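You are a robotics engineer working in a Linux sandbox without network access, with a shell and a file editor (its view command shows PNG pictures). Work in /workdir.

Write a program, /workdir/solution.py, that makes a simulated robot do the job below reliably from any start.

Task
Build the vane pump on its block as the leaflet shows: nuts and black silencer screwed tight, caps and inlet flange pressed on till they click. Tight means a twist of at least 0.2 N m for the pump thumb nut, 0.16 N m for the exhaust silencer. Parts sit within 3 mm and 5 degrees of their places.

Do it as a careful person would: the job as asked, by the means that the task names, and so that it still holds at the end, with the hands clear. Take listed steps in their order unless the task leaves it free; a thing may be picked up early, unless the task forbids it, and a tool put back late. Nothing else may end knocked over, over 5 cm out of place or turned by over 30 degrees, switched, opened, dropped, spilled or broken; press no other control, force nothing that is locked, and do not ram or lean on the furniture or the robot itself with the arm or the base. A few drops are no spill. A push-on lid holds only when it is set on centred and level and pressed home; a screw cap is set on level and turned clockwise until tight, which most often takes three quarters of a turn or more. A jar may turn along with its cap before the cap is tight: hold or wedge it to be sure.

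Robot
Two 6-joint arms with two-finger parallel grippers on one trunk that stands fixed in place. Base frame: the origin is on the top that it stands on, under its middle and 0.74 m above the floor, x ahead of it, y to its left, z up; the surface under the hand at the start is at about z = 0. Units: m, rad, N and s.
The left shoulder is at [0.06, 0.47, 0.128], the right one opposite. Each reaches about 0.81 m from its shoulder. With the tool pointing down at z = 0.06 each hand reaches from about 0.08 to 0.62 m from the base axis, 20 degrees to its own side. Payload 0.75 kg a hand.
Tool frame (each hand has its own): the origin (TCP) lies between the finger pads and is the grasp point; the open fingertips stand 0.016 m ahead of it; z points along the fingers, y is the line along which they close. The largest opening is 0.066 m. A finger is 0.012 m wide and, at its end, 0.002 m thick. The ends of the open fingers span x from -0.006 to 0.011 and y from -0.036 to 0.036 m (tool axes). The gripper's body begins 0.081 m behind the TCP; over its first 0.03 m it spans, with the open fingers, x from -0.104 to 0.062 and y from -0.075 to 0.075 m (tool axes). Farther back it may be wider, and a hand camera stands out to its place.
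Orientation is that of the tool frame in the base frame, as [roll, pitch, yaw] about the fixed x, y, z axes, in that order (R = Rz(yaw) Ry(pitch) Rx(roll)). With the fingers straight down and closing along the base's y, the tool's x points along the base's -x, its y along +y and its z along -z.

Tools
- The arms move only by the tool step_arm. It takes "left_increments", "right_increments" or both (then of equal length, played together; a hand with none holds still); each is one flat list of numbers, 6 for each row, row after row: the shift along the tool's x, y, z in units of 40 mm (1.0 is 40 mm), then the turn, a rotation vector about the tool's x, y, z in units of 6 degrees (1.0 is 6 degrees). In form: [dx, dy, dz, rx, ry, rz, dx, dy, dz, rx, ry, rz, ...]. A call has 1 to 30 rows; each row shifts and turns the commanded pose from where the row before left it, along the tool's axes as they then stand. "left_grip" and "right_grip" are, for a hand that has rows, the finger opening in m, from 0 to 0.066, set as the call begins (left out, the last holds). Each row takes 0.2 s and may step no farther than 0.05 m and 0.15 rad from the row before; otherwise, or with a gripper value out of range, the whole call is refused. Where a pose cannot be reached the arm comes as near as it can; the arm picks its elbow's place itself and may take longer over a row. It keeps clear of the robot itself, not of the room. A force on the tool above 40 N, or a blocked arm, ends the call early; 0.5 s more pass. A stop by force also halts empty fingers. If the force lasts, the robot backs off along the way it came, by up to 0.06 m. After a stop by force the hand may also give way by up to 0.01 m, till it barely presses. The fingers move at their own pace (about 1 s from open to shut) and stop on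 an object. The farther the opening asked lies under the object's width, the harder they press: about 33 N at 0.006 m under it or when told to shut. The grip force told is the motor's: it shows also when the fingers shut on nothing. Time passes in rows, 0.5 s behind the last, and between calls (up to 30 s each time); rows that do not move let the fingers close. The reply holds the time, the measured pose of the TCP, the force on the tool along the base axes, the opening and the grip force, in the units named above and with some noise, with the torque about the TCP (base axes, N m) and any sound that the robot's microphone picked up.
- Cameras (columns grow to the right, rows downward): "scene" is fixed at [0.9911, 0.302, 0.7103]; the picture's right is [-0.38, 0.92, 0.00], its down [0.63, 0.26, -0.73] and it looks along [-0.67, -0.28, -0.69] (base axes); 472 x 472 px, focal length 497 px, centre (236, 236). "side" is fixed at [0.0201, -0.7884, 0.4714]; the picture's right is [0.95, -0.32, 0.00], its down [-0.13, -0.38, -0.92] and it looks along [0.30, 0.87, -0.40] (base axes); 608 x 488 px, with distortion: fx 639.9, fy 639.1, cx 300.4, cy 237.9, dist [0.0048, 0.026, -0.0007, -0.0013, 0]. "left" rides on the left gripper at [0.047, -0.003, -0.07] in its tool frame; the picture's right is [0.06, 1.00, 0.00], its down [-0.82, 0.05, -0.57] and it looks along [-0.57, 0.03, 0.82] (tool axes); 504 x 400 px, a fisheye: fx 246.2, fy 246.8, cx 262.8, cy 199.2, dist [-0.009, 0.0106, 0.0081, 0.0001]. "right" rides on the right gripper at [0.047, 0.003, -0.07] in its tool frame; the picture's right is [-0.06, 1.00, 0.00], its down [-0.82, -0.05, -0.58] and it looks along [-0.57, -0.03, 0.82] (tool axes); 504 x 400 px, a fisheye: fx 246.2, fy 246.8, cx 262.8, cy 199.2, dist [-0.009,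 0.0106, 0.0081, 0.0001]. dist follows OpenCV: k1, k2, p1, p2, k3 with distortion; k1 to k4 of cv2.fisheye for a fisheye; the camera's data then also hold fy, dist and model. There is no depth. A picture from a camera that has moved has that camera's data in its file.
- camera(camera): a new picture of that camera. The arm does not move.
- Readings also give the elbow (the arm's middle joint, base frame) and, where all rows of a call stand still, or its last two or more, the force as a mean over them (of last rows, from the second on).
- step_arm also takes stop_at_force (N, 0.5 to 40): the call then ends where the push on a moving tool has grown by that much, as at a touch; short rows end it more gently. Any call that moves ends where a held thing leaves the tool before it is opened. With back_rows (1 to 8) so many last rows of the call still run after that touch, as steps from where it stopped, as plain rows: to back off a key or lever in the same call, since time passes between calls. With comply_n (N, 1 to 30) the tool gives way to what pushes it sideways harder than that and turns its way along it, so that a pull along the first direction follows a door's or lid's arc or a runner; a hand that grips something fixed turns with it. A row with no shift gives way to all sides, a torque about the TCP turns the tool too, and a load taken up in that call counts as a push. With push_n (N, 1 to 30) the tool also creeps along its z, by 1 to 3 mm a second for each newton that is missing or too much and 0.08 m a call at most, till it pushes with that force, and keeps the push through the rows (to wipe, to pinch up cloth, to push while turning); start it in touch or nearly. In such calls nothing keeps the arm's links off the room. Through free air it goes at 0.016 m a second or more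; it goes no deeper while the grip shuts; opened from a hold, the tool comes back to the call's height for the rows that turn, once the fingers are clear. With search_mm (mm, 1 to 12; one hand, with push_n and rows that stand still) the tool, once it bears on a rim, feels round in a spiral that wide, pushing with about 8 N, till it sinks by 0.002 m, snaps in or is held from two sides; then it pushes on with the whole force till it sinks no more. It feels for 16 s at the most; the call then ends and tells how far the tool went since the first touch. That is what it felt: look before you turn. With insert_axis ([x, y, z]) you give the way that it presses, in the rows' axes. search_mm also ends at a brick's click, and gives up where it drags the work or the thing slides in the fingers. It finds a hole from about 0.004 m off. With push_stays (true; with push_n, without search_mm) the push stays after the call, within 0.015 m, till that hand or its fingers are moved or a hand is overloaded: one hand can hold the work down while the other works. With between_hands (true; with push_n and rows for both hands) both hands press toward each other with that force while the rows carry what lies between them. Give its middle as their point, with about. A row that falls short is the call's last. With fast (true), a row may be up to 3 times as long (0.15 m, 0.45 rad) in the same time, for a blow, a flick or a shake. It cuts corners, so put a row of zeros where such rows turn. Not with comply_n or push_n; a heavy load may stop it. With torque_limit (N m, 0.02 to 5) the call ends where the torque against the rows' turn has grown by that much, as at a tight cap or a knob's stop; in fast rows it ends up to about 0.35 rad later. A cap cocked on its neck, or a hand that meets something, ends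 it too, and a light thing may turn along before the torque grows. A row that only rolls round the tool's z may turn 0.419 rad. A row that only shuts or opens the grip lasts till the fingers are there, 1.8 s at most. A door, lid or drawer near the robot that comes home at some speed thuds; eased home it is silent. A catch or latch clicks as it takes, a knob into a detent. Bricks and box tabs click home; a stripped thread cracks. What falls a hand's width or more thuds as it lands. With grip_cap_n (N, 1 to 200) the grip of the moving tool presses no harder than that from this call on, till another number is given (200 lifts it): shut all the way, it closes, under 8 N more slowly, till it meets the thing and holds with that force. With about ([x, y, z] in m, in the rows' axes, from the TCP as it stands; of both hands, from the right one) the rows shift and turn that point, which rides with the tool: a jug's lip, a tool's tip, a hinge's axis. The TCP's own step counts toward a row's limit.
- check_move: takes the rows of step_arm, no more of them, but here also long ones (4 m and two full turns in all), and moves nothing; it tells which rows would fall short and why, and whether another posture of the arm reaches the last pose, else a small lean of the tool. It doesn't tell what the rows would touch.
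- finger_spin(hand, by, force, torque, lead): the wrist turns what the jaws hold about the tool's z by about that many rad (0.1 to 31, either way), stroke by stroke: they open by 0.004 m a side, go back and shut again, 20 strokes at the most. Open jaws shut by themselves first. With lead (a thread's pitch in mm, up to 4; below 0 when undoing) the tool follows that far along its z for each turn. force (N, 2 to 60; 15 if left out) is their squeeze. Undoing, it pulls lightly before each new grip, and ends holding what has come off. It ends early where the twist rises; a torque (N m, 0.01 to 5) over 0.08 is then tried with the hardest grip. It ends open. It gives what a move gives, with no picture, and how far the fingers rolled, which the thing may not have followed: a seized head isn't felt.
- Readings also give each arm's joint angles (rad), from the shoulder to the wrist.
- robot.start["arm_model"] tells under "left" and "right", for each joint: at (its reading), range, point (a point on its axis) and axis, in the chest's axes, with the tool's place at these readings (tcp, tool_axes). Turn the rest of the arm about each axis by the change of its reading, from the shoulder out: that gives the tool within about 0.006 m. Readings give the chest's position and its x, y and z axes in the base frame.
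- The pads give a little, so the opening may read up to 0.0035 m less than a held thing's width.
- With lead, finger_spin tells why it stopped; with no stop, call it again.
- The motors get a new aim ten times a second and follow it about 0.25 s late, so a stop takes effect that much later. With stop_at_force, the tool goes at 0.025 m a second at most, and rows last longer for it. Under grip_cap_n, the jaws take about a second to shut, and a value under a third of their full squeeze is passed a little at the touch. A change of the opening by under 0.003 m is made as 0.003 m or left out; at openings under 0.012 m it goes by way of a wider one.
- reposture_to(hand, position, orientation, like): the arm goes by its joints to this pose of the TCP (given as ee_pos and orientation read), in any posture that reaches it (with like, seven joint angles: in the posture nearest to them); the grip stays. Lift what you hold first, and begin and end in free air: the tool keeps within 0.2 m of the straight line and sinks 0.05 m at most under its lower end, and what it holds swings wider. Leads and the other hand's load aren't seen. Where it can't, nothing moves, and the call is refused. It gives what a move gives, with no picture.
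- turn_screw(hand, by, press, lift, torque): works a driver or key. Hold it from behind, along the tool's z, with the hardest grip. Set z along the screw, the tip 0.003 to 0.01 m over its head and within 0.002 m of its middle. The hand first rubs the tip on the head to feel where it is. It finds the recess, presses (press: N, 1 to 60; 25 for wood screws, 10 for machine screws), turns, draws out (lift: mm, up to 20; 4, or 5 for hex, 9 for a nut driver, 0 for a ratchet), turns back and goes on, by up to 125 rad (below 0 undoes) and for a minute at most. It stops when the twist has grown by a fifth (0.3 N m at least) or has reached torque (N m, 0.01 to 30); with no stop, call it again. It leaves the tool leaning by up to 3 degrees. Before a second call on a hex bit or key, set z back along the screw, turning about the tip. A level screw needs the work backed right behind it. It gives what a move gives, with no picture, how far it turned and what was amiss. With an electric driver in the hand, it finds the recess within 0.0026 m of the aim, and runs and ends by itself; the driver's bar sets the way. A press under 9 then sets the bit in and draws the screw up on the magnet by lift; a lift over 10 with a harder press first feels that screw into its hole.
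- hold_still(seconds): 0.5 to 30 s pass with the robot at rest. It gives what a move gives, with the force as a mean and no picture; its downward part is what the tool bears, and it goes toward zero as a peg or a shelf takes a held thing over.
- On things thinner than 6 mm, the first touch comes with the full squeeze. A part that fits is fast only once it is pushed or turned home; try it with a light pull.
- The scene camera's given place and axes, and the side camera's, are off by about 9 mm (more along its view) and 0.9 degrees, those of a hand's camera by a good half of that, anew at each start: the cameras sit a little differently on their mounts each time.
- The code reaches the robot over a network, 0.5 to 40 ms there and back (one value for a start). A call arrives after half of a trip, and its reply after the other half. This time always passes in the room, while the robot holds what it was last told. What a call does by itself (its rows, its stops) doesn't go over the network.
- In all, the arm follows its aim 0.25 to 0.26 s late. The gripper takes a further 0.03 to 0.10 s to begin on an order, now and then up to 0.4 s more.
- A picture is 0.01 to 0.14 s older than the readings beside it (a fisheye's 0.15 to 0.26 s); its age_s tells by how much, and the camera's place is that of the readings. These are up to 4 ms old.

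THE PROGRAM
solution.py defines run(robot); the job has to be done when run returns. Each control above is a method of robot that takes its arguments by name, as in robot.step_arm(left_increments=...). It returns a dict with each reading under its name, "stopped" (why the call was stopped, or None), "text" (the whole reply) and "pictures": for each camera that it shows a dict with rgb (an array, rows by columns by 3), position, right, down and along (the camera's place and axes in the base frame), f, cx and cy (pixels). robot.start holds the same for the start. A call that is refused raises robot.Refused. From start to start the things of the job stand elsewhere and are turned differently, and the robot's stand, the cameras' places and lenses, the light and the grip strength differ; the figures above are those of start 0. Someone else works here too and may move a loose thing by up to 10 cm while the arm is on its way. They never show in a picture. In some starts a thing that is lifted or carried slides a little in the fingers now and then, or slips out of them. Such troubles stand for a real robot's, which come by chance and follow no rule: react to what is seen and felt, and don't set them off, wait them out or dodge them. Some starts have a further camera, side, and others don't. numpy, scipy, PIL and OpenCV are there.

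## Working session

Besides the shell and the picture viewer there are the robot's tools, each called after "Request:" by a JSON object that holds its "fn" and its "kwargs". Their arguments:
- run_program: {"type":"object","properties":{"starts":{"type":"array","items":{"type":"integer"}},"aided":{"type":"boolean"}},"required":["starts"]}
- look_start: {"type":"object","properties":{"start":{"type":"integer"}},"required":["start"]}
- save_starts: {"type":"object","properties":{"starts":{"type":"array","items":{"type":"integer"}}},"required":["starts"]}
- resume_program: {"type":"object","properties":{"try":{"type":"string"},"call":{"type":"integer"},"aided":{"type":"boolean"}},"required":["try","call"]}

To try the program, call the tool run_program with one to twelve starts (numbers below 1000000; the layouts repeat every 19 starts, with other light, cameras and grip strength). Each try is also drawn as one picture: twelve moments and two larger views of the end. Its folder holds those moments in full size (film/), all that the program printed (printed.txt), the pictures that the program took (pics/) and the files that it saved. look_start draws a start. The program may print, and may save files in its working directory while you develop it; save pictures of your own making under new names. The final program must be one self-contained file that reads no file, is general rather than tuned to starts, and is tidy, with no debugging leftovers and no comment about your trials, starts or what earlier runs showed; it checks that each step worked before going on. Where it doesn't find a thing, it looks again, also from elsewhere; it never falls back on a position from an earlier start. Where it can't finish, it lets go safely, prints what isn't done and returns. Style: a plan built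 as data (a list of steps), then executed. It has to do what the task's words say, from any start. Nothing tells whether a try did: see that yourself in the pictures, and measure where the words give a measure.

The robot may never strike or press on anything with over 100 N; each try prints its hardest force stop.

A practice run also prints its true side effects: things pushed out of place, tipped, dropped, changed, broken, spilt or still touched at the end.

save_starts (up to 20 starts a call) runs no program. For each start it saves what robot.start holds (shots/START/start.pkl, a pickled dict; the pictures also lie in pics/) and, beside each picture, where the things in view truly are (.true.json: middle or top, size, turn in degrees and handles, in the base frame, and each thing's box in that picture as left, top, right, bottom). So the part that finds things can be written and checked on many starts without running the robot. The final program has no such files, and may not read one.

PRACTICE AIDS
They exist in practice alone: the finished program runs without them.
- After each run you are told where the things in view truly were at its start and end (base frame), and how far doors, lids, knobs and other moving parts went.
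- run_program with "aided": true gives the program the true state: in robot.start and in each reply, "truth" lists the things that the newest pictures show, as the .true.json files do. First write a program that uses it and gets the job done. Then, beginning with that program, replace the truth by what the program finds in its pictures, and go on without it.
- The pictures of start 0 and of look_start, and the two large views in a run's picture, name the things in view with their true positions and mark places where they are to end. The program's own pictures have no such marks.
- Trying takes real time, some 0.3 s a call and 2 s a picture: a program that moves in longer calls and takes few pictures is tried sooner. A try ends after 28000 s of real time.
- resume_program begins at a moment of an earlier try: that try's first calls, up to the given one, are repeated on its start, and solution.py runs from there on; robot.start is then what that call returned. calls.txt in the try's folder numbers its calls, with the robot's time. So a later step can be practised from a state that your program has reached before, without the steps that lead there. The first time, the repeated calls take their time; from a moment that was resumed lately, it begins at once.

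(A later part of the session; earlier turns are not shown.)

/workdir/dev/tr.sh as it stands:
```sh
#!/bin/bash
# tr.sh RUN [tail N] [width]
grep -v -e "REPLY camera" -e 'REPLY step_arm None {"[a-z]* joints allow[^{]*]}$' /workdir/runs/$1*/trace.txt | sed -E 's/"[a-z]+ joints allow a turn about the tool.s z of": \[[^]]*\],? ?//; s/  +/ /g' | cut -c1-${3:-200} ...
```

```bash
cd /workdir; cat src/c_parts.py; cat src/d_arm.py
```

```text
# ---------------------------------------------------------------- the pump (sizes in mm)

PAD_X, PAD_TOP, STUD_TOP, SHAFT_TOP = 29.2, 34.0, 113.3, 119.3
STUD_Y, SHAFT_Y, BORE_Y = 42.0, 6.0, 9.5
PORT_X, PORT_Y, PORT_FOOT = -43.0, 51.1, 32.6
RACK_X, RACK_FOOT, RACK_TOP = -120.9, 4.0, 10.6

BLOCK_SHAPE = [
    Prism(rounded(70.5, 100.7, step=2.5), 0, 5.9, "t"),
    Prism(rounded(65, 73.75, 4, step=2.5), 5.9, 26.2, "t"),
    Prism(rounded(63.6, 72.8, 4, step=2.5), 5.9, 6.9, "b"),
    Prism(rounded(28.75, 54.9, [20.6, 20.6, 7.2, 7.2], (PAD_X, 0), step=2), 26.2, PAD_TOP, "t"),
    Prism(rounded(14.15, 70, 0, (RACK_X, 0), step=2.5), 0, RACK_TOP, "t"),
    Prism(flatted(6, 4, (PAD_X, SHAFT_Y)), PAD_TOP, 116.5, "bs"),
    Prism(flatted(4.0, 2.7, (PAD_X, SHAFT_Y)), 116.5, SHAFT_TOP, "t"),
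    *[prism for y in (STUD_Y, -STUD_Y) for prism in (
        Prism(circle(2.9, (PAD_X, y)), PAD_TOP, 103.5, "s"),
        Prism(circle(2.15, (PAD_X, y)), 103.5, STUD_TOP, "ts"))],
    *[prism for y, radius, top in ((PORT_Y, 6.0, 42.8), (0, 3.5, 42.8), (-PORT_Y, 3.7, 38.6)) for prism in (
        Prism(circle(12, (PORT_X, y)), 26.2, PORT_FOOT, "t"),
        Prism(circle(radius, (PORT_X, y)), PORT_FOOT, top))]]


def plate_shape(height, bore, bore_y):
    holes = [circle(3.85, (0, STUD_Y)), circle(3.85, (0, -STUD_Y)), circle(bore, (0, bore_y))]
    outline = rounded(28, 54, [20.4, 20.4, 6.4, 6.4])
    return [Prism(outline, 0, height), *[Prism(hole, 0, height, "th") for hole in holes]]


def rotor_shape(height):
    slots = [rounded(8, 2.38, 0, (x, 0), step=1) for x in (15.65, -15.65)]
    holes = [flatted(6.45, 4.35), *[slot[np.abs(slot[:, 0]) < 18.1 * MM] for slot in slots]]
    return [Prism(circle(18.5), 0, height), *[Prism(hole, 0, height, "th") for hole in holes]]


class Grip:
    """Where the pads close on a part: on this width, this high up, with the hand at one of these yaws,
    and this far `aside` of the point `at`. An `endwise` grip closes on the part's two ends, and
    a `hooked` one has a finger in the part's bore. Where the camera sees the part `edge_on`, that
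    gives the edges to go by."""

    def __init__(self, width, height, sides=(0,), aside=0, at=(0, 0), endwise=False, hooked=False, edge_on=None):
        self.width, self.aside, self.middle = width * MM, aside * MM, np.r_[at, height] * MM
        self.sides, self.endwise, self.hooked, self.edge_on = sides, endwise, hooked, edge_on
        self.openings = [min(max(self.width + spare, 0.013), FULL_GAP) for spare in (0.013, 0.008, 0.005)]


class Kind:
    """A kind of thing; its frame lies in the middle of its foot. Of a part: `period` is the turn after
    which it looks the same (0 if round), `tint` the least and most of its redness, blueness and lightness
    against the table, `rests` the ways it can lie (turns about x and y in degrees, the likeliest first)
    and `leans` the ways it may lean on other things. It is built in with the first of its `grips`;
    its `spares` only serve to get it out of a tight spot."""

    def __init__(self, name, shape, period=0, tint=None, rests=(), grips=(), spares=(), leans=()):
        self.name, self.shape, self.solid = name, shape, Solid(shape)
        self.period, self.tint, self.grips, self.height = period, tint, grips, self.solid.high[2]
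        self.spares = [*spares, Grip(self.height / MM, self.height / MM / 2, endwise=True)]
        self.top = [Prism(prism.outline, prism.z1 / MM, prism.z1 / MM, "t") for prism in shape
                    if isinstance(prism, Prism) and prism.z1 > self.height - 0.003]
        self.rests, self.leans = ([self.rest(turn_x(x * DEG) @ turn_y(y * DEG)) for x, y in turns]
                                  for turns in (rests, leans))

    def rest(self, R):
        centred = R @ shift(z=-self.height / 2)
        return shift(z=-lowest(self.solid, centred)) @ centred


def plate(name, height, held_at, bore, bore_y, tint):
    spares = [Grip(56, height, ACROSS, at=(0, y)) for y in (0, 22, -22)]
    if bore > 15:
        spares += [Grip(28.5 - bore, height - 3, ACROSS, at=(side * (28 + bore) / 2, bore_y), hooked=True)
                   for side in (1, -1)]
    leans = [(0, 25), (0, -25), (15, 0), (-15, 0), (0, 55), (0, -55), (0, 90)]
    grips = [Grip(56, held_at, ACROSS)]
    return Kind(name, plate_shape(height, bore, bore_y), 2 * np.pi, tint, FLAT, grips, spares, leans)


def vane(name, height, held_at, tint):
    outline = rounded(6.5, 2, step=1)
    ends = [Wire((x, -1.5, z), (x, 1.5, z), 4, weight=3) for x in (6.5, -6.5) for z in (0, height)]
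    edges = [Prism(outline, 0, height, weight=0.3), *ends]
    grips = [Grip(4, held_at, aside=1.5, edge_on=edges), Grip(13, 0.58 * height, (90,))]
    spares = [Grip(13, 3, (90,)), Grip(13, height - 3, (90,)), *[Grip(4, z, edge_on=edges) for z in (3, height / 2)]]
    return Kind(name, [Prism(outline, 0, height)], np.pi, tint, FALLEN, grips, spares)


GREY = ((-0.07, -0.1, -1.0), (0.07, 0.08, 0.6))
BLACK = ((-0.1, -0.1, -2.0), (0.1, 0.1, -0.2))
BRASS = ((0.0, -1.3, -1.2), (0.26, -0.1, 0.5))
BLUE = ((-0.5, 0.08, -0.8), (-0.04, 0.6, 0.3))
ORANGE = ((0.17, -1.1, -0.9), (0.6, -0.15, 0.3))
BROWN = ((0.1, -1.1, -1.5), (0.7, -0.08, 0.2))
RED = ((0.2, -0.14, -1.2), (1.2, 0.14, 0.2))
FLAT, ROLLING, ANYHOW = [(0, 0)], [(0, 0), (0, 90)], [(0, 0), (0, 90), (0, 180)]
FALLEN = [(90, 0), (0, 90), (0, 0)]
ALL_ROUND, ACROSS = range(0, 180, 15), (90, 270)

TALL_ROTOR = Kind("tall rotor", rotor_shape(30), np.pi, GREY, ROLLING, [Grip(37, 14, ALL_ROUND)])
SHORT_ROTOR = Kind("short rotor", rotor_shape(20), np.pi, GREY, ROLLING, [Grip(37, 10, ALL_ROUND)])
TALL_STATOR = plate("tall stator", 30, 16, 22.3, BORE_Y, GREY)
SHORT_STATOR = plate("short stator", 20, 11, 22.3, BORE_Y, GREY)
DIVIDING_PLATE = plate("dividing plate", 10, 7.5, 7, SHAFT_Y, BRASS)
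END_PLATE = plate("end plate", 12, 8, 7, SHAFT_Y, BLUE)
BROWN_VANE, BLACK_VANE = vane("brown vane", 29, 26.5, BROWN), vane("black vane", 19, 17.5, BLACK)
NUT = Kind("pump thumb nut", [Prism(circle(12.5), 8.2, 18), Prism(circle(7), 0, 8.2, "bs"),
                              Prism(circle(4), 0, 18, "tbh")], 0, BRASS, ANYHOW + [(0, 56.1)], [Grip(25.5, 11)])
SILENCER = Kind("exhaust silencer", [Prism(circle(15.9), 9, 36), Prism(circle(10.6), 0, 9, "bs"),
                                     Prism(circle(12.9), 36, 40, "t"), Prism(circle(5.2), 0, 9, "bh")],
                0, BLACK, [(0, 90), (0, 0), (0, 180)], [Grip(32, 28)])
SHAFT_CAP = Kind("shaft cap", [Prism(circle(10.4), 0, 17), Prism(circle(6.5), 0, 9, "bh")],
                 0, ORANGE, ANYHOW, [Grip(22, 10)])
BALLAST_CAP = Kind("ballast cap", [Prism(circle(9.4), 0, 18), Prism(circle(4), 0, 9, "bh")],
                   0, RED, ANYHOW, [Grip(20, 11)])
FLANGE = Kind("inlet flange", [Prism(circle(14.6), 27, 30, "t"), Prism(circle(14.6), 27, 27, "b"),
                               Prism(circle(10.2), 0, 27, "bs"), Prism(circle(7.4), 0, 30, "tbh")],
              0, GREY, [(0, 0), (0, 80.5), (0, 180), (0, 90)], [Grip(30, 28), Grip(21, 11)])
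SCATTERED = [TALL_STATOR, SHORT_STATOR, DIVIDING_PLATE, END_PLATE, TALL_ROTOR, SHORT_ROTOR, SILENCER, FLANGE,
             NUT, NUT, SHAFT_CAP, BALLAST_CAP]
RACKED = [(BROWN_VANE, 54), (BROWN_VANE, 18), (BLACK_VANE, -18), (BLACK_VANE, -54)]


# ---------------------------------------------------------------- what else is in the way (mm)

def box(x, y, z):
    return np.array([(a, b, c) for a in x for b in y for c in z], float)


BLOCK = Kind("block", BLOCK_SHAPE)
LEAFLET = Kind("leaflet", [
    Wire((0, -213, 0), (0, 213, 0), 60), Wire((133, -213, 241), (133, 213, 241), 60),
    *[Wire((0, y, 0), (147, y, 266), 48) for y in (213, -213)],
    Lump(np.r_[box((1, 200), (-212, 212), (0,)), box((148, 155), (-212, 212), (266,))])])
BACK_WALL = Kind("back wall", [Lump(box((428, 460), (-750, 750), (0, 140)))])
GREASE_BOX = Kind("grease box", [Lump(box((312, 390), (-605, -442), (0, 60)))])
TRUNK = Kind("trunk", [Prism(circle(51, step=4), 0, 65), Prism(circle(38, step=4), 65, 135),
                       Lump(np.r_[box((-25, 25), (-25, 25), (135,)), box((-150, 0), (-25, 25), (400,))])])
ARM_FOOT = Kind("arm's foot", [Prism(circle(104, step=6), 0, 25), Prism(circle(80, step=6), 25, 200)])


# ---------------------------------------------------------------- the hand (tool frame, mm)

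DOWN = turn_y(np.pi)
MOUNTS = {"left": pose((0.047, -0.003, -0.0692), (-0.4900, -0.4622, 1.4605)),
          "right": pose((0.0475, 0.003, -0.0705), (-0.4688, -0.4988, 1.5755))}
FINGER_EDGES = [((7.2, 0, 16), (-0.6, 0, 16), 8), ((-2.2, 0.2, 14), (-23.3, 6.1, -44), 48),
                ((8.6, 2.8, 14), (13.8, 14.3, -12), 24), ((13.8, 14.3, -12), (17.35, 22.3, -30), 24)]
FINGER_CORNERS = [
    np.r_[box((-1.6, 8.2), (0, 2), (16,)), box((-11.6, 13.8), (2.8, 14.3), (-12,)),
          box((-20.5, 19), (5.3, 25), (-37,)), box((-26.5, 19), (7, 27), (-52,)), box((-24, 19), (7.5, 27), (-60,))],
    np.r_[box((19,), (6, 25), (-38,)), box((26.5,), (6, 25.5), (-46.5,)), box((28,), (7, 26.5), (-53,)),
          box((-18, 24), (7.5, 27), (-59,)), box((-18, 20), (8, 27), (-80,))]]
BODY = [Lump(corners) for corners in (
    box((-35, 30), (-80, 80), (-120, -74)), box((-111, -30), (-33, 33), (-140, -76)),
    box((20, 66), (-16, 16), (-90, -57)), box((-40, 40), (-40, 40), (-230, -115)))]


def finger_edges(gap):
    apart = np.array([0, gap / MM / 2, 0])
    return [Wire((a + apart) * (1, side, 1), (b + apart) * (1, side, 1), count)
            for a, b, count in FINGER_EDGES for side in (1, -1)]


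@lru_cache(None)
def fingers(gap_mm):
    return [Lump((corners + (0, gap_mm / 2, 0)) * (1, side, 1)) for corners in FINGER_CORNERS for side in (1, -1)]


@lru_cache(None)
def hand(gap_mm):
    return Solid(fingers(gap_mm) + BODY)


# ---------------------------------------------------------------- the arms

SHOULDER = np.array([0.06, 0.47, 0.128])
UPPER_ARM, ELBOW_OFFSET, FOREARM, HAND = 0.3, 0.05955, 0.3, 0.1998
LOWEST = np.array([-2.2, -1.7, 0.45, -2.0, 0.25, -3.0])
HIGHEST = np.array([2.9, 1.15, 2.95, 2.0, 2.15, 3.0])
ROW = np.r_[[0.04] * 3, [6 * DEG] * 3]


class Trouble(Exception):
    """Something went wrong that a new attempt may mend."""


class Moved(Trouble):
    """A part isn't where it was when the grasp was planned."""


class Chain:
    """The six joints of one arm, as drawn."""

    def __init__(self, side):
        self.sign = -1 if side == "left" else 1
        self.shoulder = SHOULDER * [1, -self.sign, 1]

    def links(self, q):
        """The tool's pose, and a point on each joint's axis with that axis."""
        s = self.sign
        waist = about_z(s * q[0])
        upper = waist @ about_y(q[1])
        fore = upper @ about_y(q[2])
        rolled = fore @ about_z(s * q[3])
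        T = np.eye(4)
        T[:3, :3] = rolled @ about_y(q[4]) @ about_z(s * q[5])
        elbow = self.shoulder + upper @ [ELBOW_OFFSET, 0, UPPER_ARM]
        wrist = elbow + fore[:, 2] * FOREARM
        T[:3, 3] = wrist + T[:3, 2] * HAND
        points = np.array([self.shoulder, self.shoulder, elbow, wrist, wrist, wrist])
        return T, points, np.array([(0, 0, s), waist[:, 1], waist[:, 1], s * fore[:, 2], rolled[:, 1], s * T[:3, 2]])

    def tool(self, q):
        return self.links(q)[0]

    def screws(self, q):
        """The twist of each joint about the base's origin, as columns."""
        _, points, axes = self.links(q)
        return np.c_[np.cross(points, axes), axes].T

    def joints(self, T):
        """The joint angles for a pose of the tool (stretched out if it lies too far)."""
        wrist = T[:3, 3] - T[:3, 2] * HAND - self.shoulder
        azimuth, radius = np.arctan2(wrist[1], wrist[0]), np.hypot(wrist[0], wrist[1])
        upper, slant = np.hypot(ELBOW_OFFSET, UPPER_ARM), np.arctan2(ELBOW_OFFSET, UPPER_ARM)
        bend = np.arccos(np.clip((wrist @ wrist - upper ** 2 - FOREARM ** 2) / (2 * upper * FOREARM), -1, 1))
        lean = np.arctan2(radius, wrist[2]) - np.arctan2(FOREARM * np.sin(bend), upper + FOREARM * np.cos(bend))
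        M = (about_z(azimuth) @ about_y(lean + bend)).T @ T[:3, :3]
        return np.array([self.sign * azimuth, lean - slant, bend + slant, self.sign * np.arctan2(M[1, 2], M[0, 2]),
                         np.arccos(np.clip(M[2, 2], -1, 1)), self.sign * np.arctan2(M[2, 1], -M[2, 0])])

    @staticmethod
    def levers(q):
        """How far the wrist stands out from the shoulder and from the elbow."""
        fore = FOREARM * np.sin(q[1] + q[2])
        return np.array([UPPER_ARM * np.sin(q[1]) + ELBOW_OFFSET * np.cos(q[1]) + fore, fore])


class Arm:
    """One arm. Joint angles are those that the motors read; poses are true ones, by way of
    `errors`: six joint offsets, two link flexes, the base's twist and the fingers' twist."""
    ERROR_SPREAD = np.r_[[0.015] * 3, [0.05] * 3, [0.015] * 2, [0.002] * 3, [0.004] * 3, [0.0003] * 3, [0.003] * 3]
    PLAY = np.array([0.0007, 0.0008, 0.001, 0.0015, 0.0015, 0.002])
    FLEX = np.array([0.0015, 0.002, 0.002, 0.007, 0.005, 0.012])

    def __init__(self, robot, side):
        self.robot, self.side, self.chain = robot, side, Chain(side)
        self.errors = np.zeros(20)
        self.mount = MOUNTS[side]
        self.held, self.stopped, self.sounds = None, None, ""
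        self.read(robot.start)
        self.aim, self.drive, self.sag = self.q, np.zeros(6), np.zeros(6)

    def listen(self, reply):
        self.sounds += str(reply.get("heard", ""))
        return reply

    def read(self, reply):
        T = np.eye(4)
        T[:3, :3] = Rotation.from_euler("xyz", reply[self.side + "_orientation"]).as_matrix()
        T[:3, 3] = reply[self.side + "_ee_pos"]
        self.q = self.chain.joints(T)
        self.gap, self.squeeze = reply[self.side + "_finger_gap"], reply[self.side + "_finger_force"]
        self.torque = T[:3, 2] @ reply[self.side + "_torque"]
        self.posture = list(reply[self.side + "_joint angles"])
        self.force = np.array(reply[self.side + "_ft_force"]) #DEV
        return self.listen(reply)

    # Between readings and true poses

    def offsets(self, q):
        return self.errors[:6] + np.r_[0, self.errors[6:8] * self.chain.levers(q), 0, 0, 0]

    def frames(self):
        return pose(self.errors[8:11], self.errors[11:14]), pose(self.errors[14:17], self.errors[17:20])

    def tool(self, q=None):
        q = self.q if q is None else q
        base, tips = self.frames()
        return base @ self.chain.tool(q + self.offsets(q)) @ tips

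    def joints(self, T):
        base, tips = self.frames()
        true = self.chain.joints(inv(base) @ T @ inv(tips))
        return true - self.offsets(true - self.offsets(true))

    def reaches(self, T):
        q = self.joints(T)
        return (q > LOWEST).all() and (q < HIGHEST).all()

    def error_rates(self, q):
        """How each of the errors moves the hand, as twists about the base's origin."""
        screws = self.chain.screws(q + self.offsets(q))
        return np.c_[screws, screws[:, 1:3] * self.chain.levers(q), np.eye(6), adjoint(self.tool(q))]

    # Moving against the joints' friction

    def friction(self, q):
        return np.array([3.0, 6 + 32 * self.chain.levers(q)[0], 9.5, 3.5, 4.5, 3.5]) * 0.001

    def command(self, q, drive):
        """The aim that holds the joints at q, each one about to slip the way of its drive (-1 to 1)."""
        weight = np.array([0, 63 * self.chain.levers(q)[0] - 6, 7, -1, 0.5, 0]) * 0.001
        return q - weight - self.sag + drive * self.friction(q)

    def rows(self, aims, stride, turn):
        rows, q, T = [], self.aim, self.chain.tool(self.aim)
        for aim in aims:
            step = twist(inv(T) @ self.chain.tool(aim))
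            count = int(max(norm(step[:3]) / stride, norm(step[3:]) / turn, np.abs(aim - q).max() / turn)) + 1
            for share in np.arange(1, count + 1) / count:
                between = q + (aim - q) * share
                T, before = self.chain.tool(between), T
                rows.append((twist(inv(before) @ T) / ROW, between))
            q = aim
        return rows

    def send(self, aims, grip=None, stride=0.042, turn=0.13, **options):
        """Step through these aims. Tells whether the arm went all the way."""
        rows = self.rows(aims, stride, turn)
        if turn > 0.14:
            options["fast"] = True
        if grip is not None:
            options[self.side + "_grip"] = float(np.clip(grip, 0, FULL_GAP))
        for first in range(0, len(rows), 30):
            batch = rows[first:first + 30]
            options[self.side + "_increments"] = [float(x) for row, _ in batch for x in row]
            reply = self.read(self.robot.step_arm(**options))
            self.stopped = reply["stopped"] or ("out of reach" if "out of reach" in reply["text"] else None)
            if self.stopped:
                trace('STOP',self.stopped[:90],self.force,self.q) #DEV
                self.restart()
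                return False
            self.aim = batch[-1][1]
        return True

    def allows(self, path):
        """Whether the robot would follow these joint angles without meeting its own body."""
        end = self.tool(path[-1])
        leeway = [self.joints(shift(x, y, -0.01) @ end) for x in (-0.006, 0.006) for y in (-0.006, 0.006)]
        aims = [self.command(q, 0) for q in path[::-len(path) // 24][::-1] + leeway]
        poses = [self.chain.tool(q) for q in (self.aim, *aims)]
        rows = [twist(inv(a) @ b) / ROW for a, b in zip(poses, poses[1:])]
        return "body" not in self.robot.check_move(**{self.side + "_increments": np.ravel(rows).tolist()})["text"]

    def follow(self, path, relax=True, **options):
        """Move along these joint angles, taking up the friction before each joint turns back."""
        aims, q, drive = [], self.q, self.drive
        for goal in path:
            turned = np.clip(drive + (goal - q) / 0.002, -1, 1)
            if np.abs(turned - drive).max() > 0.5:
                aims.append(self.command(q, turned))
            aims.append(self.command(goal, turned))
            q, drive = goal, turned
        if relax:
            aims += [aims[-1]] * 3 + [self.command(q, 0)]
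        start = self.q
        if not self.send(aims, **options):
            return False
        self.drive = np.zeros(6) if relax else drive
        self.sag += 0.3 * relax * np.clip(self.q - q, -0.01, 0.01) * (np.abs(q - start) > 0.01)
        return True

    def line(self, T, step=0.012):
        """Joint angles along the straight way from the tool's pose to T."""
        start = self.tool()
        way = twist(inv(start) @ T)
        count = int(max(norm(way[:3]) / step, norm(way[3:]) / 0.1)) + 1
        shares = np.arange(1, count + 1) / count
        return [self.joints(start @ pose(way[:3] * share, way[3:] * share)) for share in shares]

    def grip(self, gap, **options):
        """Set the fingers' opening (0 to squeeze), and wait for them."""
        for _ in range(3):
            self.send([self.aim] * 2, grip=gap, **options)
            if abs(self.gap - gap) < 0.003 if gap else self.squeeze > 10:
                break

    def relax(self):
        """Stop pushing on whatever the tool touches."""
        self.drive = np.zeros(6)
        self.send([self.command(self.q, 0)])

    def restart(self):
        """Give the arm a known aim that holds it where it is; after a stop the robot has set its own."""
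        aim, self.aim, self.drive = self.command(self.q, 0), self.q, np.zeros(6)
        T = self.chain.tool(aim)
        with suppress(self.robot.Refused):
            self.read(self.robot.reposture_to(hand=self.side, position=T[:3, 3].tolist(), like=self.posture,
                                              orientation=Rotation.from_matrix(T[:3, :3]).as_euler("xyz").tolist()))
            self.aim = aim

    def part(self):
        """The pose of the part in the hand; `held` has it in the tool's frame."""
        return self.tool() @ self.held.T

    def grips(self):
        width = self.held.grip.width
        return max(width - 0.006, 0.0012) < self.gap < width + 0.003 and "left the tool" not in str(self.stopped)

    def check_grip(self):
        if self.held and not self.grips():
            raise Trouble(f"the {self.held.kind.name} isn't between the fingers")

    def clicked(self):
        """Whether a catch was heard to take, and not to come free since."""
        return max(self.sounds.rfind("snap"), self.sounds.rfind("click")) > self.sounds.rfind("pop")

    def picture(self):
        return self.listen(self.robot.camera(camera=self.side))["pictures"][self.side]

    def view(self, picture, q=None):
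        tool = self.tool(q)
        view = View(picture, tool @ self.mount)
        view.screens = bodies(fingers(round(self.gap / MM)), tool)
        return view

    def find_mount(self, pictures):
        """Where the camera sits on the hand, from the fingers' edges in pictures with this opening."""
        views, shape = [View(p, MOUNTS[self.side]) for p in pictures], finger_edges(self.gap)
        spread = [0.005] * 3 + [0.006] * 3
        starts = [np.eye(4)] + [pose(sign * 0.006 * axis) for axis in np.eye(3) for sign in (1, -1)]
        fit = max((fit_shape(views, shape, np.eye(4), spread, (20, 12, 6, 3, 2), start) for start in starts),
                  key=lambda fit: fit.support)
        self.mount = inv(fit.T) @ MOUNTS[self.side]


class Calibration:
    """The block's place and the arms' errors, solved from pictures of the block."""

    def __init__(self, arms, block):
        self.arms, self.block = arms, block
        self.covariance = None

    def solve(self, sightings, rounds=4):
        prior = np.r_[Arm.ERROR_SPREAD, Arm.ERROR_SPREAD, 0.1, 0.1, 0.5] ** -2.0
        floor = np.diag(np.r_[[0.2 * MM] * 3, [0.08 * DEG] * 3] ** 2)
        for _ in range(rounds):
            information = np.diag(prior)
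            pull = -prior * np.r_[self.arms[0].errors, self.arms[1].errors, 0, 0, 0]
            to_block = adjoint(inv(self.block))
            for arm, q, view, fit in sightings:
                miss = twist(inv(self.block) @ arm.tool(q) @ arm.mount @ inv(view.T) @ fit.T)
                own = to_block @ arm.error_rates(q)
                weight = np.linalg.inv(2 * fit.covariance + floor + (own[:, :6] * Arm.PLAY ** 2) @ own[:, :6].T)
                weight /= 1 + miss @ weight @ miss / 12
                rates = np.zeros((6, 43))
                rates[:, 20 * self.arms.index(arm):][:, :20] = own
                rates[[0, 1, 5], [40, 41, 42]] = -1
                information += rates.T @ weight @ rates
                pull -= rates.T @ weight @ miss
            self.covariance = np.linalg.inv(information)
            step = self.covariance @ pull
            for index, arm in enumerate(self.arms):
                arm.errors = arm.errors + step[20 * index:][:20]
            self.block = self.block @ shift(*step[40:42]) @ turn_z(step[42])

    def doubt(self, arm, q):
        """The covariance of the block's pose as this arm's camera should see it from these joint angles."""
        own = adjoint(inv(self.block)) @ arm.error_rates(q)
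        rates = np.zeros((6, 43))
        rates[:, 20 * self.arms.index(arm):][:, :20] = own
        rates[[0, 1, 5], [40, 41, 42]] = -1
        return (2 * rates @ self.covariance @ rates.T + (own[:, :6] * Arm.FLEX ** 2) @ own[:, :6].T
                + np.diag(np.r_[[0.5 * MM] * 3, [0.1 * DEG] * 3] ** 2))
```

```bash
cd /workdir; ls runs | tail -5; cat runs/050*/printed.txt | head -20; dev/tr.sh 050_start256 30 220; grep -n -E "=====|aside|drawn|pinch|rotor|INSERTED" runs/047_start256/trace.txt | sed -n 1,40p | cut -c1-220; cat dev/dbg.py
```

```text
047_start262
047_start263
048_start256
049_start256
050_start256
[('tall ro', -89.0, 0), ('brown v', -84.0, 0)]
[('tall ro', -89.0, 0), ('brown v', -84.0, 0)]
[('tall ro', -89.0, 0), ('brown v', -84.0, 0)]
[('tall ro', -89.0, 0), ('brown v', -84.0, 0)]
[('tall ro', -89.0, 0), ('brown v', -84.0, 0)]
[('tall ro', -89.0, 0), ('brown v', -84.0, 0)]
[437] rotor 0.97 [29.23 6.73 34.68 0.31 -0.2 1.36] [('tall ro', -89.0, 0), ('brown v', -84.0, 0)]
[438] rock -1 1 [ 0.3 -0.3 1. ] [-6.4 -9.8 3.1] [('tall ro', -89.0, 0), ('brown v', -84.0, 0)]
[439] block 0.58 108 [-0.07 -0.46 -0.04 0. 0.2 -0.02] 112
[439] rotor 0.95 [29.23 6.75 34.67 0.31 -0.2 1.45] [('tall ro', -89.0, 0), ('brown v', -84.0, 0)]
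[440] rock -1 2 [1.4 1.5 0.98] [ -9.5 -16.8 -0.8] [('tall ro', -89.0, 0), ('brown v', -84.0, 0)]
[441] block 0.63 116 [ 0.18 -0.37 -0.1 0.06 0.14 -0.05] 113
[441] rotor 0.92 [29.19 6.79 34.87 0.31 -0.2 1.22] [('tall ro', -89.0, 0), ('brown v', -84.0, 0)]
[442] rock -1 3 [1.4 1.8 0.98] [-2.5 -6.1 3.8] [('tall ro', -89.0, 0), ('brown v', -84.0, 0)]
[443] block 0.66 123 [-0.03 -0.52 -0.1 0.01 0.12 -0.05] 114
[443] rotor 0.93 [29.17 6.75 34.81 0.32 -0.21 1.31] [('tall ro', -89.0, 0), ('brown v', -84.0, 0)]
[444] rock -1 4 [1.2 1.99 0.99] [ -8.4 -17.2 -1. ] [('tall ro', -89.0, 0), ('brown v', -84.0, 0)]
[445] block 0.63 117 [-0.12 -0.42 -0.08 -0.08 0.12 -0.05] 115
[445] rotor 0.92 [29.21 6.75 34.87 0.32 -0.21 1.26] [('tall ro', -89.0, 0), ('brown v', -84.0, 0)]
[446] rock -1 5 [1. 2.69 1.08] [-5.4 -9.8 3.7] [('tall ro', -89.0, 0), ('brown v', -84.0, 0)]
[447] block 0.66 121 [ 0.06 -0.54 0.01 0.03 0.14 -0.04] 116
[447] rotor 0.96 [29.17 6.72 34.84 0.32 -0.21 1.39] [('tall ro', -89.0, 0), ('brown v', -84.0, 0)]
[448] rock -1 6 [0.7 4.29 1.18] [ -8.3 -15.5 -0.6] [('tall ro', -89.0, 0), ('brown v', -84.0, 0)]
[449] block 0.66 121 [ 0.08 -0.29 0.07 0.07 0.19 -0.01] 117
[449] rotor 0.97 [29.16 6.73 34.73 0.32 -0.21 1.4 ] [('tall ro', -89.0, 0), ('brown v', -84.0, 0)]
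[450] rock -1 7 [0.5 5.09 1.08] [ -9.9 -16.8 -0.7] [('tall ro', -89.0, 0), ('brown v', -84.0, 0)]
[451] block 0.66 121 [-0.18 -0.38 0.02 0.05 0.1 -0.07] 118
[451] rotor 0.96 [29.18 6.72 34.78 0.32 -0.21 1.4 ] [('tall ro', -89.0, 0), ('brown v', -84.0, 0)]
[452] rock -1 8 [0.89 5.79 0.88] [-10.4 -16.3 -0.6] [('tall ro', -89.0, 0), ('brown v', -84.0, 0)]
[453] block 0.67 122 [ 0.03 -0.29 -0.21 0.06 0.17 -0.09] 119
[453] rotor 0.96 [29.12 6.72 34.86 0.33 -0.21 1.3 ] [('tall ro', -89.0, 0), ('brown v', -84.0, 0)]
[454] rock -1 9 [0.2 6.77 1.07] [-1. -3.1 3.9] [('tall ro', -89.0, 0), ('brown v', -84.0, 0)]
[455] block 0.68 122 [-0.29 0.01 0. 0.06 0.08 -0.02] 120
[455] rotor 0.98 [29.16 6.71 34.91 0.33 -0.21 1.41] [('tall ro', -89.0, 0), ('brown v', -84.0, 0)]
[456] rock -1 10 [0.31 6.87 1.06] [ -7.6 -12.2 1.2] [('tall ro', -89.0, 0), ('brown v', -84.0, 0)]
[459] settle 1 [-0.71 0.11 -0.09]
3:[71] found [('tall stator', (0.61)), ('short stator', (0.72)), ('dividing plate', (0.86)), ('end plate', (0.79)), ('tall rotor', (0.78)), ('short rotor', (0.84)), ('exhaust silencer', (0.7)), ('inlet flange', (0.74)), 
5:[71] ===== 0 stack the tall rotor 195.3
6:[71] route tall rotor ['left 30/30 (0.4,0.6) [ 0.38 -0.04]']
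7:[75] refit tall rotor 0.87 0.98 [-0.04 -0.44  0.29 -0.07  0.1  -0.42] 1
8:[77] refit tall rotor 0.9 0.99 [-0.32 -0.46  0.58 -0.13  0.06 -0.14] 2
34:[103] INSERTED [ 0.35 -1.37 -0.05 -0.6   0.16  0.16]
36:[108] inspect tall rotor 0.71 0.38 17 [-0.24 -0.17  0.26 -0.07 -0.03  0.15] [12.2 11.5  2.6  2.7  2.1  3.2  0.8  0.4  0.8  0.9  0.6  1.4  1.3  1.7  1.6  2.6  1.7  5.4] True 11
38:[108] ===== 1 stack the tall stator 275.6
66:[144] INSERTED [ 0.15 -0.6   0.25  0.18 -0.3   0.38]
69:[149] rotor 0.97 [28.92  5.92 34.65 -0.   -0.   -0.09] [('tall ro', -90.0, 0)]
71:[149] ===== 2 slot the brown vane 347.9
91:[176] INSERTED [ 0.45  0.66 -1.53  0.13 -0.2   0.06]
92:[176] aside 0.55 [('tall ro', -90.0, 0), ('brown v', -90.0, 0)]
93:[177] drawn -0.28 0.27
94:[178] drawn -0.28 0.34
95:[179] drawn -0.28 0.25
96:[180] drawn -0.28 0.33
97:[184] pinch 0.0 [('tall ro', -89.0, 0), ('brown v', -84.0, 0)]
102:[190] rotor 0.95 [28.99  6.36 35.21 -0.03  0.    1.04] [('tall ro', -89.0, 0), ('brown v', -84.0, 0)]
104:[190] ===== 3 slot the brown vane 419.6
126:[217] INSERTED [ 0.19  0.08 -2.93  0.05  0.06 -0.05]
127:[217] aside 0.01 [('tall ro', -89.0, 0), ('brown v', 91.0, 0), ('brown v', -84.0, 0)]
128:[221] pinch 0.0 [('tall ro', -89.0, 0), ('brown v', 91.0, 0), ('brown v', -84.0, 0)]
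133:[229] rotor 0.94 [28.96  6.49 35.55 -0.03 -0.    1.14] [('tall ro', -89.0, 0), ('brown v', 91.0, 0), ('brown v', -84.0, 0)]
135:[229] ===== 4 stack the dividing plate 495.2
158:[262] INSERTED [-0.24  0.39 33.18 -0.17 -0.34  0.3 ]
170:[271] INSERTED [-0.45  0.54 -0.19  0.19 -0.01  0.16]
174:[276] ===== 5 stack the short rotor 578.3
175:[276] route short rotor ['right 0/0 (0.0,0.3) [ 0.38 -0.04]']
176:[282] refit short rotor 0.82 1.0 [-0.11  0.7  -0.01  0.05  0.01 -0.94] 64
177:[284] refit short rotor 0.74 1.0 [ 0.08  0.08 -0.33  0.11 -0.1  -0.38] 65
198:[306] INSERTED [-0.27 -0.29 -0.03 -0.12  0.27 -0.06]
200:[311] inspect short rotor 0.91 0.68 33 [-0.35 -0.35  0.09  0.08 -0.12 -0.4 ] [30.1 29.  25.4  4.1  5.   2.1  3.   2.4  2.   2.2] False 74
202:[311] ===== 6 stack the short stator 641.4
226:[343] INSERTED [ 0.22 -0.25 -0.09  0.22  0.09 -0.08]
229:[348] rotor 0.93 [28.9   5.43 74.93  0.01  0.   -0.53] [('tall ro', -89.0, 0), ('short r', 90.0, 0), ('brown v', 91.0, 0), ('brown v', -84.0, 0)]
231:[348] ===== 7 slot the black vane 701.0
251:[375] INSERTED [-0.21  0.87 -1.8   0.21  0.06  0.05]
252:[375] aside 0.16 [('tall ro', -89.0, 0), ('short r', 90.0, 0), ('brown v', 91.0, 0), ('brown v', -84.0, 0), ('black v', -91.0, 0)]
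253:[379] pinch 0.0 [('tall ro', -89.0, 0), ('short r', 91.0, 0), ('brown v', 91.0, 0), ('brown v', -84.0, 0), ('black v', -91.0, 0)]


import pickle,time,os
np.set_printoptions(precision=2,suppress=True,linewidth=170)
SC=np.array([1000,1000,1000,57.3,57.3,57.3])
COUNT=[0]
def overlay(view,items,scale=2):
    im=cv2.resize(view.rgb[:,:,::-1],None,fx=scale,fy=scale,interpolation=cv2.INTER_CUBIC)
    for k,(shape,T) in enumerate(items):
        pts,tg,piece,w,seen=visible_edges(shape,apply(inv(T),view.T[:3,3]))
        P=apply(T,pts[seen]); P=P[view.sees(P)]
        for u in (view.project(P)+0.5)*scale-0.5: cv2.circle(im,(int(u[0]*16),int(u[1]*16)),8,[(0,0,255),(0,255,0),(255,0,255),(255,255,0)][k%4],-1,cv2.LINE_AA,4)
    return im
def note(tag,view,items=()):
    COUNT[0]+=1; os.makedirs('o',exist_ok=True)
    cv2.imwrite(f'o/{COUNT[0]:03d}_{tag.replace(" ","_")}.jpg',overlay(view,items),[1,88])
    pickle.dump((view.rgb,view.T,view.screens,[T for _,T in items]),open(f'o/{COUNT[0]:03d}.pkl','wb'))
    return COUNT[0]
class Counting:
    def __init__(s,robot): s.r=robot; s.n=0; s.t=0; s.truth=None; s.start=robot.start; s.Refused=robot.Refused
    def __getattr__(s,name):
        if name.startswith('__'): raise AttributeError(name)
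        f=getattr(s.r,name)
        def call(*a,**k):
            s.n+=1; r=f(*a,**k); s.t=r.get('time_s',s.t); s.truth=r.get('truth') or s.truth
            extra={key:v for key,v in r.items() if not key.startswith(('left_','right_','chest')) and 'joints allow' not in key and key not in ('taken','text','truth','pictures','time_s','stopped','every row is in reach','arm_model','stops so far')}
            if extra or r.get('stopped'): trace('REPLY',name,r.get('stopped'),str(extra)[:600])
            with open('replies.txt','a') as o: print(s.n,name,{a:b for a,b in k.items() if 'incr' not in a},' | '.join(l for l in r['text'].split('\n') if not l.startswith(('left_','right_','chest','time_s')) and 'joints allow' not in l)[:900],file=o)
            return r
        return call
def upgrade(F):
    F.__class__=Builder
    old,F.bench.built=F.bench.built,[]
    for p in old: F.bench.build_in(p)
    return F
class Keep(pickle.Pickler):
    def persistent_id(s,o):
        if isinstance(o,Counting): return ('robot',)
        if isinstance(o,type) and globals().get(o.__name__) is o: return ('global',o.__name__)
        if isinstance(o,Kind):
            for k,v in globals().items():
                if v is o: return ('global',k)
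def checkpoint(state,robot):
    os.makedirs('ck',exist_ok=True); Keep(open(f'ck/{robot.n}.pkl','wb')).dump(state); trace('CHECKPOINT')
def restore(robot,run,n):
    import glob
    class Load(pickle.Unpickler):
        def persistent_load(s,p): return robot if p[0]=='robot' else globals()[p[1]]
    robot.n=n
    return Load(open(glob.glob(f'/workdir/runs/{run}*/ck/{n}.pkl')[0],'rb')).load()
ROBOT=[None]
def trace(*a):
    with open('trace.txt','a') as f: print(f'[{ROBOT[0].n if ROBOT[0] else 0}]',*[str(x).replace('np.float64','').replace('array','') for x in a],file=f)
WIGGLE=[]
def true_yaws():
    return [(t['name'][:7],t.get('yaw'),t.get('tilt')) for t in (ROBOT[0].truth or []) if ('rotor' in t['name'] or 'vane' in t['name'] or 'block' in t['name']) and t.get('centre',[0,0,1])[2]>0.03 ]
```

```bash
cd /workdir; cat dev/ed.py dev/mk.sh; grep -n "=====" runs/047_start257/trace.txt | sed -n 1,12p; grep -n "=====" runs/047_start255/trace.txt | sed -n 1,12p; cat src/h_work.py
```

```text
def sub(f,a,b):
    f='/workdir/src/'+f+'.py'; s=open(f).read(); assert s.count(a)==1,(f,a,s.count(a)); open(f,'w').write(s.replace(a,b))
def span(f,a,b,new):
    f='/workdir/src/'+f+'.py'; s=open(f).read(); i=s.index(a); j=s.index(b,i) if b else len(s); open(f,'w').write(s[:i]+new+s[j:])
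#!/bin/bash
cd /workdir; python3 dev/build.py a,b,c,d,e,f,g,h,i,j,k,dev/dbg.py$1
5:[69] ===== 0 stack the tall rotor 186.4
38:[113] ===== 1 stack the tall stator 282.6
78:[182] ===== 2 slot the brown vane 436.4
108:[218] ===== 3 slot the brown vane 491.8
138:[258] ===== 4 stack the dividing plate 563.5
167:[295] ===== 5 stack the short rotor 629.5
195:[332] ===== 6 stack the short stator 692.5
226:[371] ===== 7 slot the black vane 756.3
253:[404] ===== 8 slot the black vane 804.1
295:[461] ===== 9 stack the end plate 891.0
321:[493] ===== 10 screw the pump thumb nut 939.0
442:[676] ===== 11 screw the pump thumb nut 1262.8
5:[71] ===== 0 stack the tall rotor 192.9
37:[112] ===== 1 stack the tall stator 288.5
85:[183] ===== 2 slot the brown vane 448.1
120:[228] ===== 3 slot the brown vane 519.7
153:[272] ===== 4 stack the dividing plate 598.5
183:[309] ===== 5 stack the short rotor 656.1
228:[382] ===== 6 stack the short stator 808.0
256:[416] ===== 7 slot the black vane 863.0
286:[455] ===== 8 slot the black vane 925.8
317:[495] ===== 9 stack the end plate 991.5
359:[592] ===== 10 screw the pump thumb nut 1244.5
502:[837] ===== 11 screw the pump thumb nut 1735.1


# ---------------------------------------------------------------- moving and looking

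PARKED = (0.3, 0.45, 0.3, 0, 0)
SURVEY = [(0.3, 0.42, 0.28, 0, 0), (0.36, 0.42, 0.28, 10, 30), (0.3, 0.17, 0.28, 0, 28), (0.28, 0.17, 0.27, 0, 0),
          (0.28, 0.14, 0.27, -45, 0), (0.24, 0.17, 0.28, -90, 25), (0.24, 0.22, 0.27, -90, 0),
          (0.25, 0.24, 0.28, -170, 10), (0.27, 0.33, 0.27, 160, 0), (0.3, 0.42, 0.28, -90, 0)]
CLOSE_UPS = [(45, 10), (0, 0), (0, 30), (-45, 10), (-90, 20), (-135, 10)]
ALL_SIDES = [(0, 10), (-60, 15), (60, 15), (-120, 10), (120, 10), (180, 0), (0, 35), (-30, 35), (30, 35)]
ASLANT, PLUMB = (-0.3, 0, 0.954), (0, 0, 1)


def own_side(arm, x, y, z, yaw, pitch):
    """A pose given for the left hand, for either hand."""
    side = -arm.chain.sign
    return shift(x, side * y, z) @ lean(side * yaw, pitch)


def looking_at(arm, point, R, distance, along=ASLANT):
    """The pose of the tool, turned like R, whose camera has the point this far off along this line."""
    return shift(*(point - R[:3, :3] @ (arm.mount[:3, 3] + distance * np.array(along)))) @ R


def between(a, b):
    count = int(np.abs(b - a).max() / 0.06) + 1
    return [a + (b - a) * share for share in np.arange(1, count + 1) / count]


class Explorer:
    """Moves the arms clear of things, and learns from their cameras where everything is."""

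    def __init__(self, robot):
        self.robot = robot
        self.arms = [Arm(robot, "left"), Arm(robot, "right")]
        self.bench = self.router = self.calibration = None

    def go(self, arm, path, **options):
        """Follow these joint angles. The joints' friction alone can stop a move, so one stop is forgiven."""
        if not arm.follow(path, **options):
            arm.check_grip()
            nearest = int(np.argmin(norm(np.array(path) - arm.q)))
            if not arm.follow(path[nearest:], **{**options, "stride": 0.02}):
                raise Trouble(f"the {arm.side} arm was stopped: {arm.stopped}")

    def move(self, arm, T, step=0.012, **options):
        self.go(arm, arm.line(T, step), **options)

    def clear(self, arm, path):
        """The least gap to other things along these joint angles."""
        least = Solid.FAR
        for q in path if self.bench else ():
            tool = arm.tool(q)
            least = min(least, self.router.room(tool, arm.gap))
            if arm.held:
                least = min(least, self.bench.room(arm.held.kind.solid, tool @ arm.held.T))
        return least

    def way(self, arm, T):
        """Joint angles that lead up from here, over and down to T."""
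        ways = []
        for height, by_home in ((CRUISE, 0), (0.24, 0), (0.3, 0), (CRUISE, 1), (0.3, 1)):
            ends = (arm.tool(), T)
            start, end = (in_reach(arm, at_height(E, height)) if E[2, 3] < height else E for E in ends)
            stops = [arm.joints(E) for E in (start, *[own_side(arm, *PARKED)] * by_home, end)]
            over = [q for a, b in zip(stops, stops[1:]) for q in between(a, b)]
            ways.append((self.clear(arm, over), column(arm, ends[0], start) + over + column(arm, T, end)[-2::-1]))
            if ways[-1][0] > 0.015:
                break
        return max(ways, key=lambda way: way[0])[1] + [arm.joints(T)]

    def rise(self, arm):
        """Lift the hand straight up into free air."""
        path = column(arm, arm.tool(), at_height(arm.tool(), CRUISE - 0.01))
        if path:
            self.go(arm, path)

    def park(self, arm):
        T = own_side(arm, *PARKED)
        if norm(arm.tool()[:3, 3] - T[:3, 3]) > 0.04:
            self.go(arm, self.way(arm, T))

    def make_way(self, arm):
        self.park(self.arms[1 - self.arms.index(arm)])

    def travel(self, arm, T, grip=None):
        """Bring the tool to T, with the other arm out of the way."""
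        self.make_way(arm)
        if grip and self.bench and self.router.room(arm.tool(), grip) < 0.008:
            self.rise(arm)
        self.go(arm, self.way(arm, T), grip=grip)

    def shoot(self, arm, T):
        self.travel(arm, T, FULL_GAP)
        return arm, arm.q, arm.picture()

    def tour(self, higher=0):
        return [self.shoot(arm, raised(own_side(arm, *place), higher)) for arm in self.arms for place in SURVEY]

    def close_ups(self):
        middle = apply(self.bench.block.T, (0, 0, 0.03))
        poses = [(arm, looking_at(arm, middle, lean(-arm.chain.sign * yaw, pitch), 0.24))
                 for arm in self.arms[::-1] for yaw, pitch in CLOSE_UPS]
        return [self.shoot(arm, T) for arm, T in poses
                if strain(arm, T) < 1 and self.router.room(T, FULL_GAP) > 0.019]

    def find_block(self, shots):
        """A first calibration, from the pictures in which the block is plain to see. Tells whether it is."""
        sightings = []
        for arm, q, picture in shots:
            view = arm.view(picture, q)
            for _, T in Chart(view, (0.3, 0), 0.9, 0.004).matches(BLOCK.shape[:5], np.eye(4), 2 * np.pi, 2):
                fit = best_fit(view, BLOCK.shape, T, table_spread(T, 0.008, 0.012, 0.05, 0.05), 3)
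                if fit.score > 0.45 and fit.share > 0.4:
                    sightings.append((arm, q, view, fit))
        best = max((fit for *_, fit in sightings), key=lambda fit: fit.support, default=None)
        sightings = [(*where, fit) for *where, fit in sightings
                     if (np.abs(twist(inv(best.T) @ fit.T)) < [0.06] * 3 + [0.25] * 3).all()]
        if len({arm for arm, *_ in sightings}) < 2:
            return False
        self.calibration = Calibration(self.arms, shift(*best.T[:2, 3]) @ turn_z(yaw_of(best.T)))
        self.calibration.solve(sightings, 8)
        return True

    def calibrate(self, shots):
        sightings = []
        for arm, q, picture in shots:
            view = arm.view(picture, q)
            fit = best_fit(view, BLOCK.shape, self.calibration.block, self.calibration.doubt(arm, q), 3, (8, 4, 2, 2))
            if fit.score > 0.45 and fit.share > 0.25:
                sightings.append((arm, q, view, fit))
        self.calibration.solve(sightings)
        self.bench = Bench(self.calibration.block)
        self.router = Router(self.bench, self.arms)
        views = [arm.view(picture, q) for arm, q, picture in shots]
        self.bench.find_leaflet(views)
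        trace('calibrated',len(sightings),twist(self.calibration.block)*SC,[a.errors[:6]*57.3 for a in self.arms]) #DEV
        return views

    def survey(self):
        """Look over the whole table: calibrate the arms on the block, and find the parts."""
        for arm in self.arms:
            arm.restart()
        for higher in (0, -0.04, 0.04):
            shots = self.tour(higher)
            for arm in self.arms:
                arm.find_mount([picture for owner, _, picture in shots if owner is arm][::4])
            if self.find_block(shots):
                break
        else:
            raise Trouble("the block wasn't found")
        self.calibrate(shots)
        views = self.calibrate(shots + self.close_ups())
        for kind in SCATTERED:
            fit = self.bench.search(views, kind)
            if fit.score:
                self.bench.loose.append(Thing(kind, fit.T))
                self.bench.loose[-1].score=fit.score #DEV
        trace('found',[(p.kind.name,round(getattr(p,'score',0),2)) for p in self.bench.loose[4:]]) #DEV

    def look(self, arm):
        return arm.view(arm.picture())

    def refit(self, view, part, along):
        """Fit a part anew near where it was. Tells whether it is there. The plates and the lying
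        silencer look much the same end for end, so from near by they are tried both ways round."""
        kind, seen = part.kind, self.bench.screened(view, part.kind, part.T, part)
        upright = abs(part.T[2, 2]) > 0.9
        turn = 12 * along if kind.period or not upright else 0.001
        ways = [part.T]
        if kind.period > np.pi:
            ways.append(part.T @ turn_z(np.pi))
        elif kind is SILENCER and not upright:
            ways.append(swung(part.T, part.middle(), np.pi))
        fits = [best_fit(seen, kind.shape, T, table_spread(T, along, 0.002, 0.008, turn), 5) for T in ways]
        fit = fits[-1] if fits[-1].support > 1.15 * fits[0].support + 2 else fits[0]
        trace('refit',part.kind.name,round(fit.score,2),round(fit.share,2),twist(inv(part.T)@fit.T)*SC,note('refit',seen,[(part.kind.shape,fit.T)])) #DEV
        if fit.score < (0.33 if tint_fits(seen, kind, fit.T) else 0.55) or abs(fit.T[2, 3] - part.T[2, 3]) > 0.005:
            return False
        part.T = fit.T
        return True

    def viewpoints(self, arm, point, distance, turns, along=ASLANT):
        """Poses, turned by these yaws and pitches, from which the hand's camera can look at a point."""
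        for yaw, pitch in turns:
            T = looking_at(arm, point, lean(-arm.chain.sign * yaw, pitch), distance, along)
            if strain(arm, T) < 1.5 and self.router.room(T, FULL_GAP) > 0.015:
                yield T

    def views_of(self, point, *distances):
        """Views of a point from all round, by the nearer arm first."""
        for distance, arm in product(distances, sorted(self.arms, key=lambda arm: norm(arm.chain.shoulder - point))):
            for T in self.viewpoints(arm, point, distance, ALL_SIDES):
                self.travel(arm, T, FULL_GAP)
                yield self.look(arm)

    def confirm(self, part):
        """Look closely at what seems to be a part, and take it as a loose one if it is."""
        self.bench.loose.append(part)
        views = list(islice(self.views_of(part.middle(), 0.17, 0.22, 0.28), 3))
        fit = self.bench.identify(views, part) if views else Fit(part.T)
        trace('confirm',part.kind.name,len(views),round(fit.score,2),round(fit.support),Thing(part.kind,fit.T).middle()*1000,fit.T[2,:3],[note('confirm',self.bench.screened(v,part.kind,fit.T,part),[(part.kind.shape,fit.T)]) for v in views]) #DEV
        self.bench.loose.remove(part)
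        if (fit.score < 0.5 or self.bench.taken(apply(fit.T, [part.kind.solid.middle]))
                or np.mean([tint_fits(view, part.kind, fit.T) for view in views]) < 0.5):
            self.bench.ruled_out.append(part)
            return False
        part.T = fit.T
        self.bench.loose.append(part)
        return True

    def seek(self, kind, near=None):
        """Find a part of this kind: round about where it was, then anywhere."""
        def batches():
            nearby = self.views_of(near * [1, 1, 0], 0.28) if near is not None else iter(())
            yield from iter(lambda: list(islice(nearby, 2)), [])
            yield [arm.view(picture, q) for arm, q, picture in self.tour() + self.close_ups()]

        views, self.bench.ruled_out = [], []
        for batch in batches():
            views = batch + views
            for _ in range(2):
                fit = self.bench.search(views, kind, fallen=True)
                trace('seek',kind.name,len(views),round(fit.score,2),fit.score and Thing(kind,fit.T).middle()*1000,[note('seek',v,[(kind.shape,fit.T)] if fit.score else []) for v in batch[:2]]) #DEV
                if not fit.score:
                    break
                if self.confirm(Thing(kind, fit.T)):
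                    return self.bench.loose[-1]
        raise Trouble(f"no {kind.name} was found")

    def seek_again(self, part):
        self.bench.loose.remove(part)
        self.seek(part.kind, part.middle())
```

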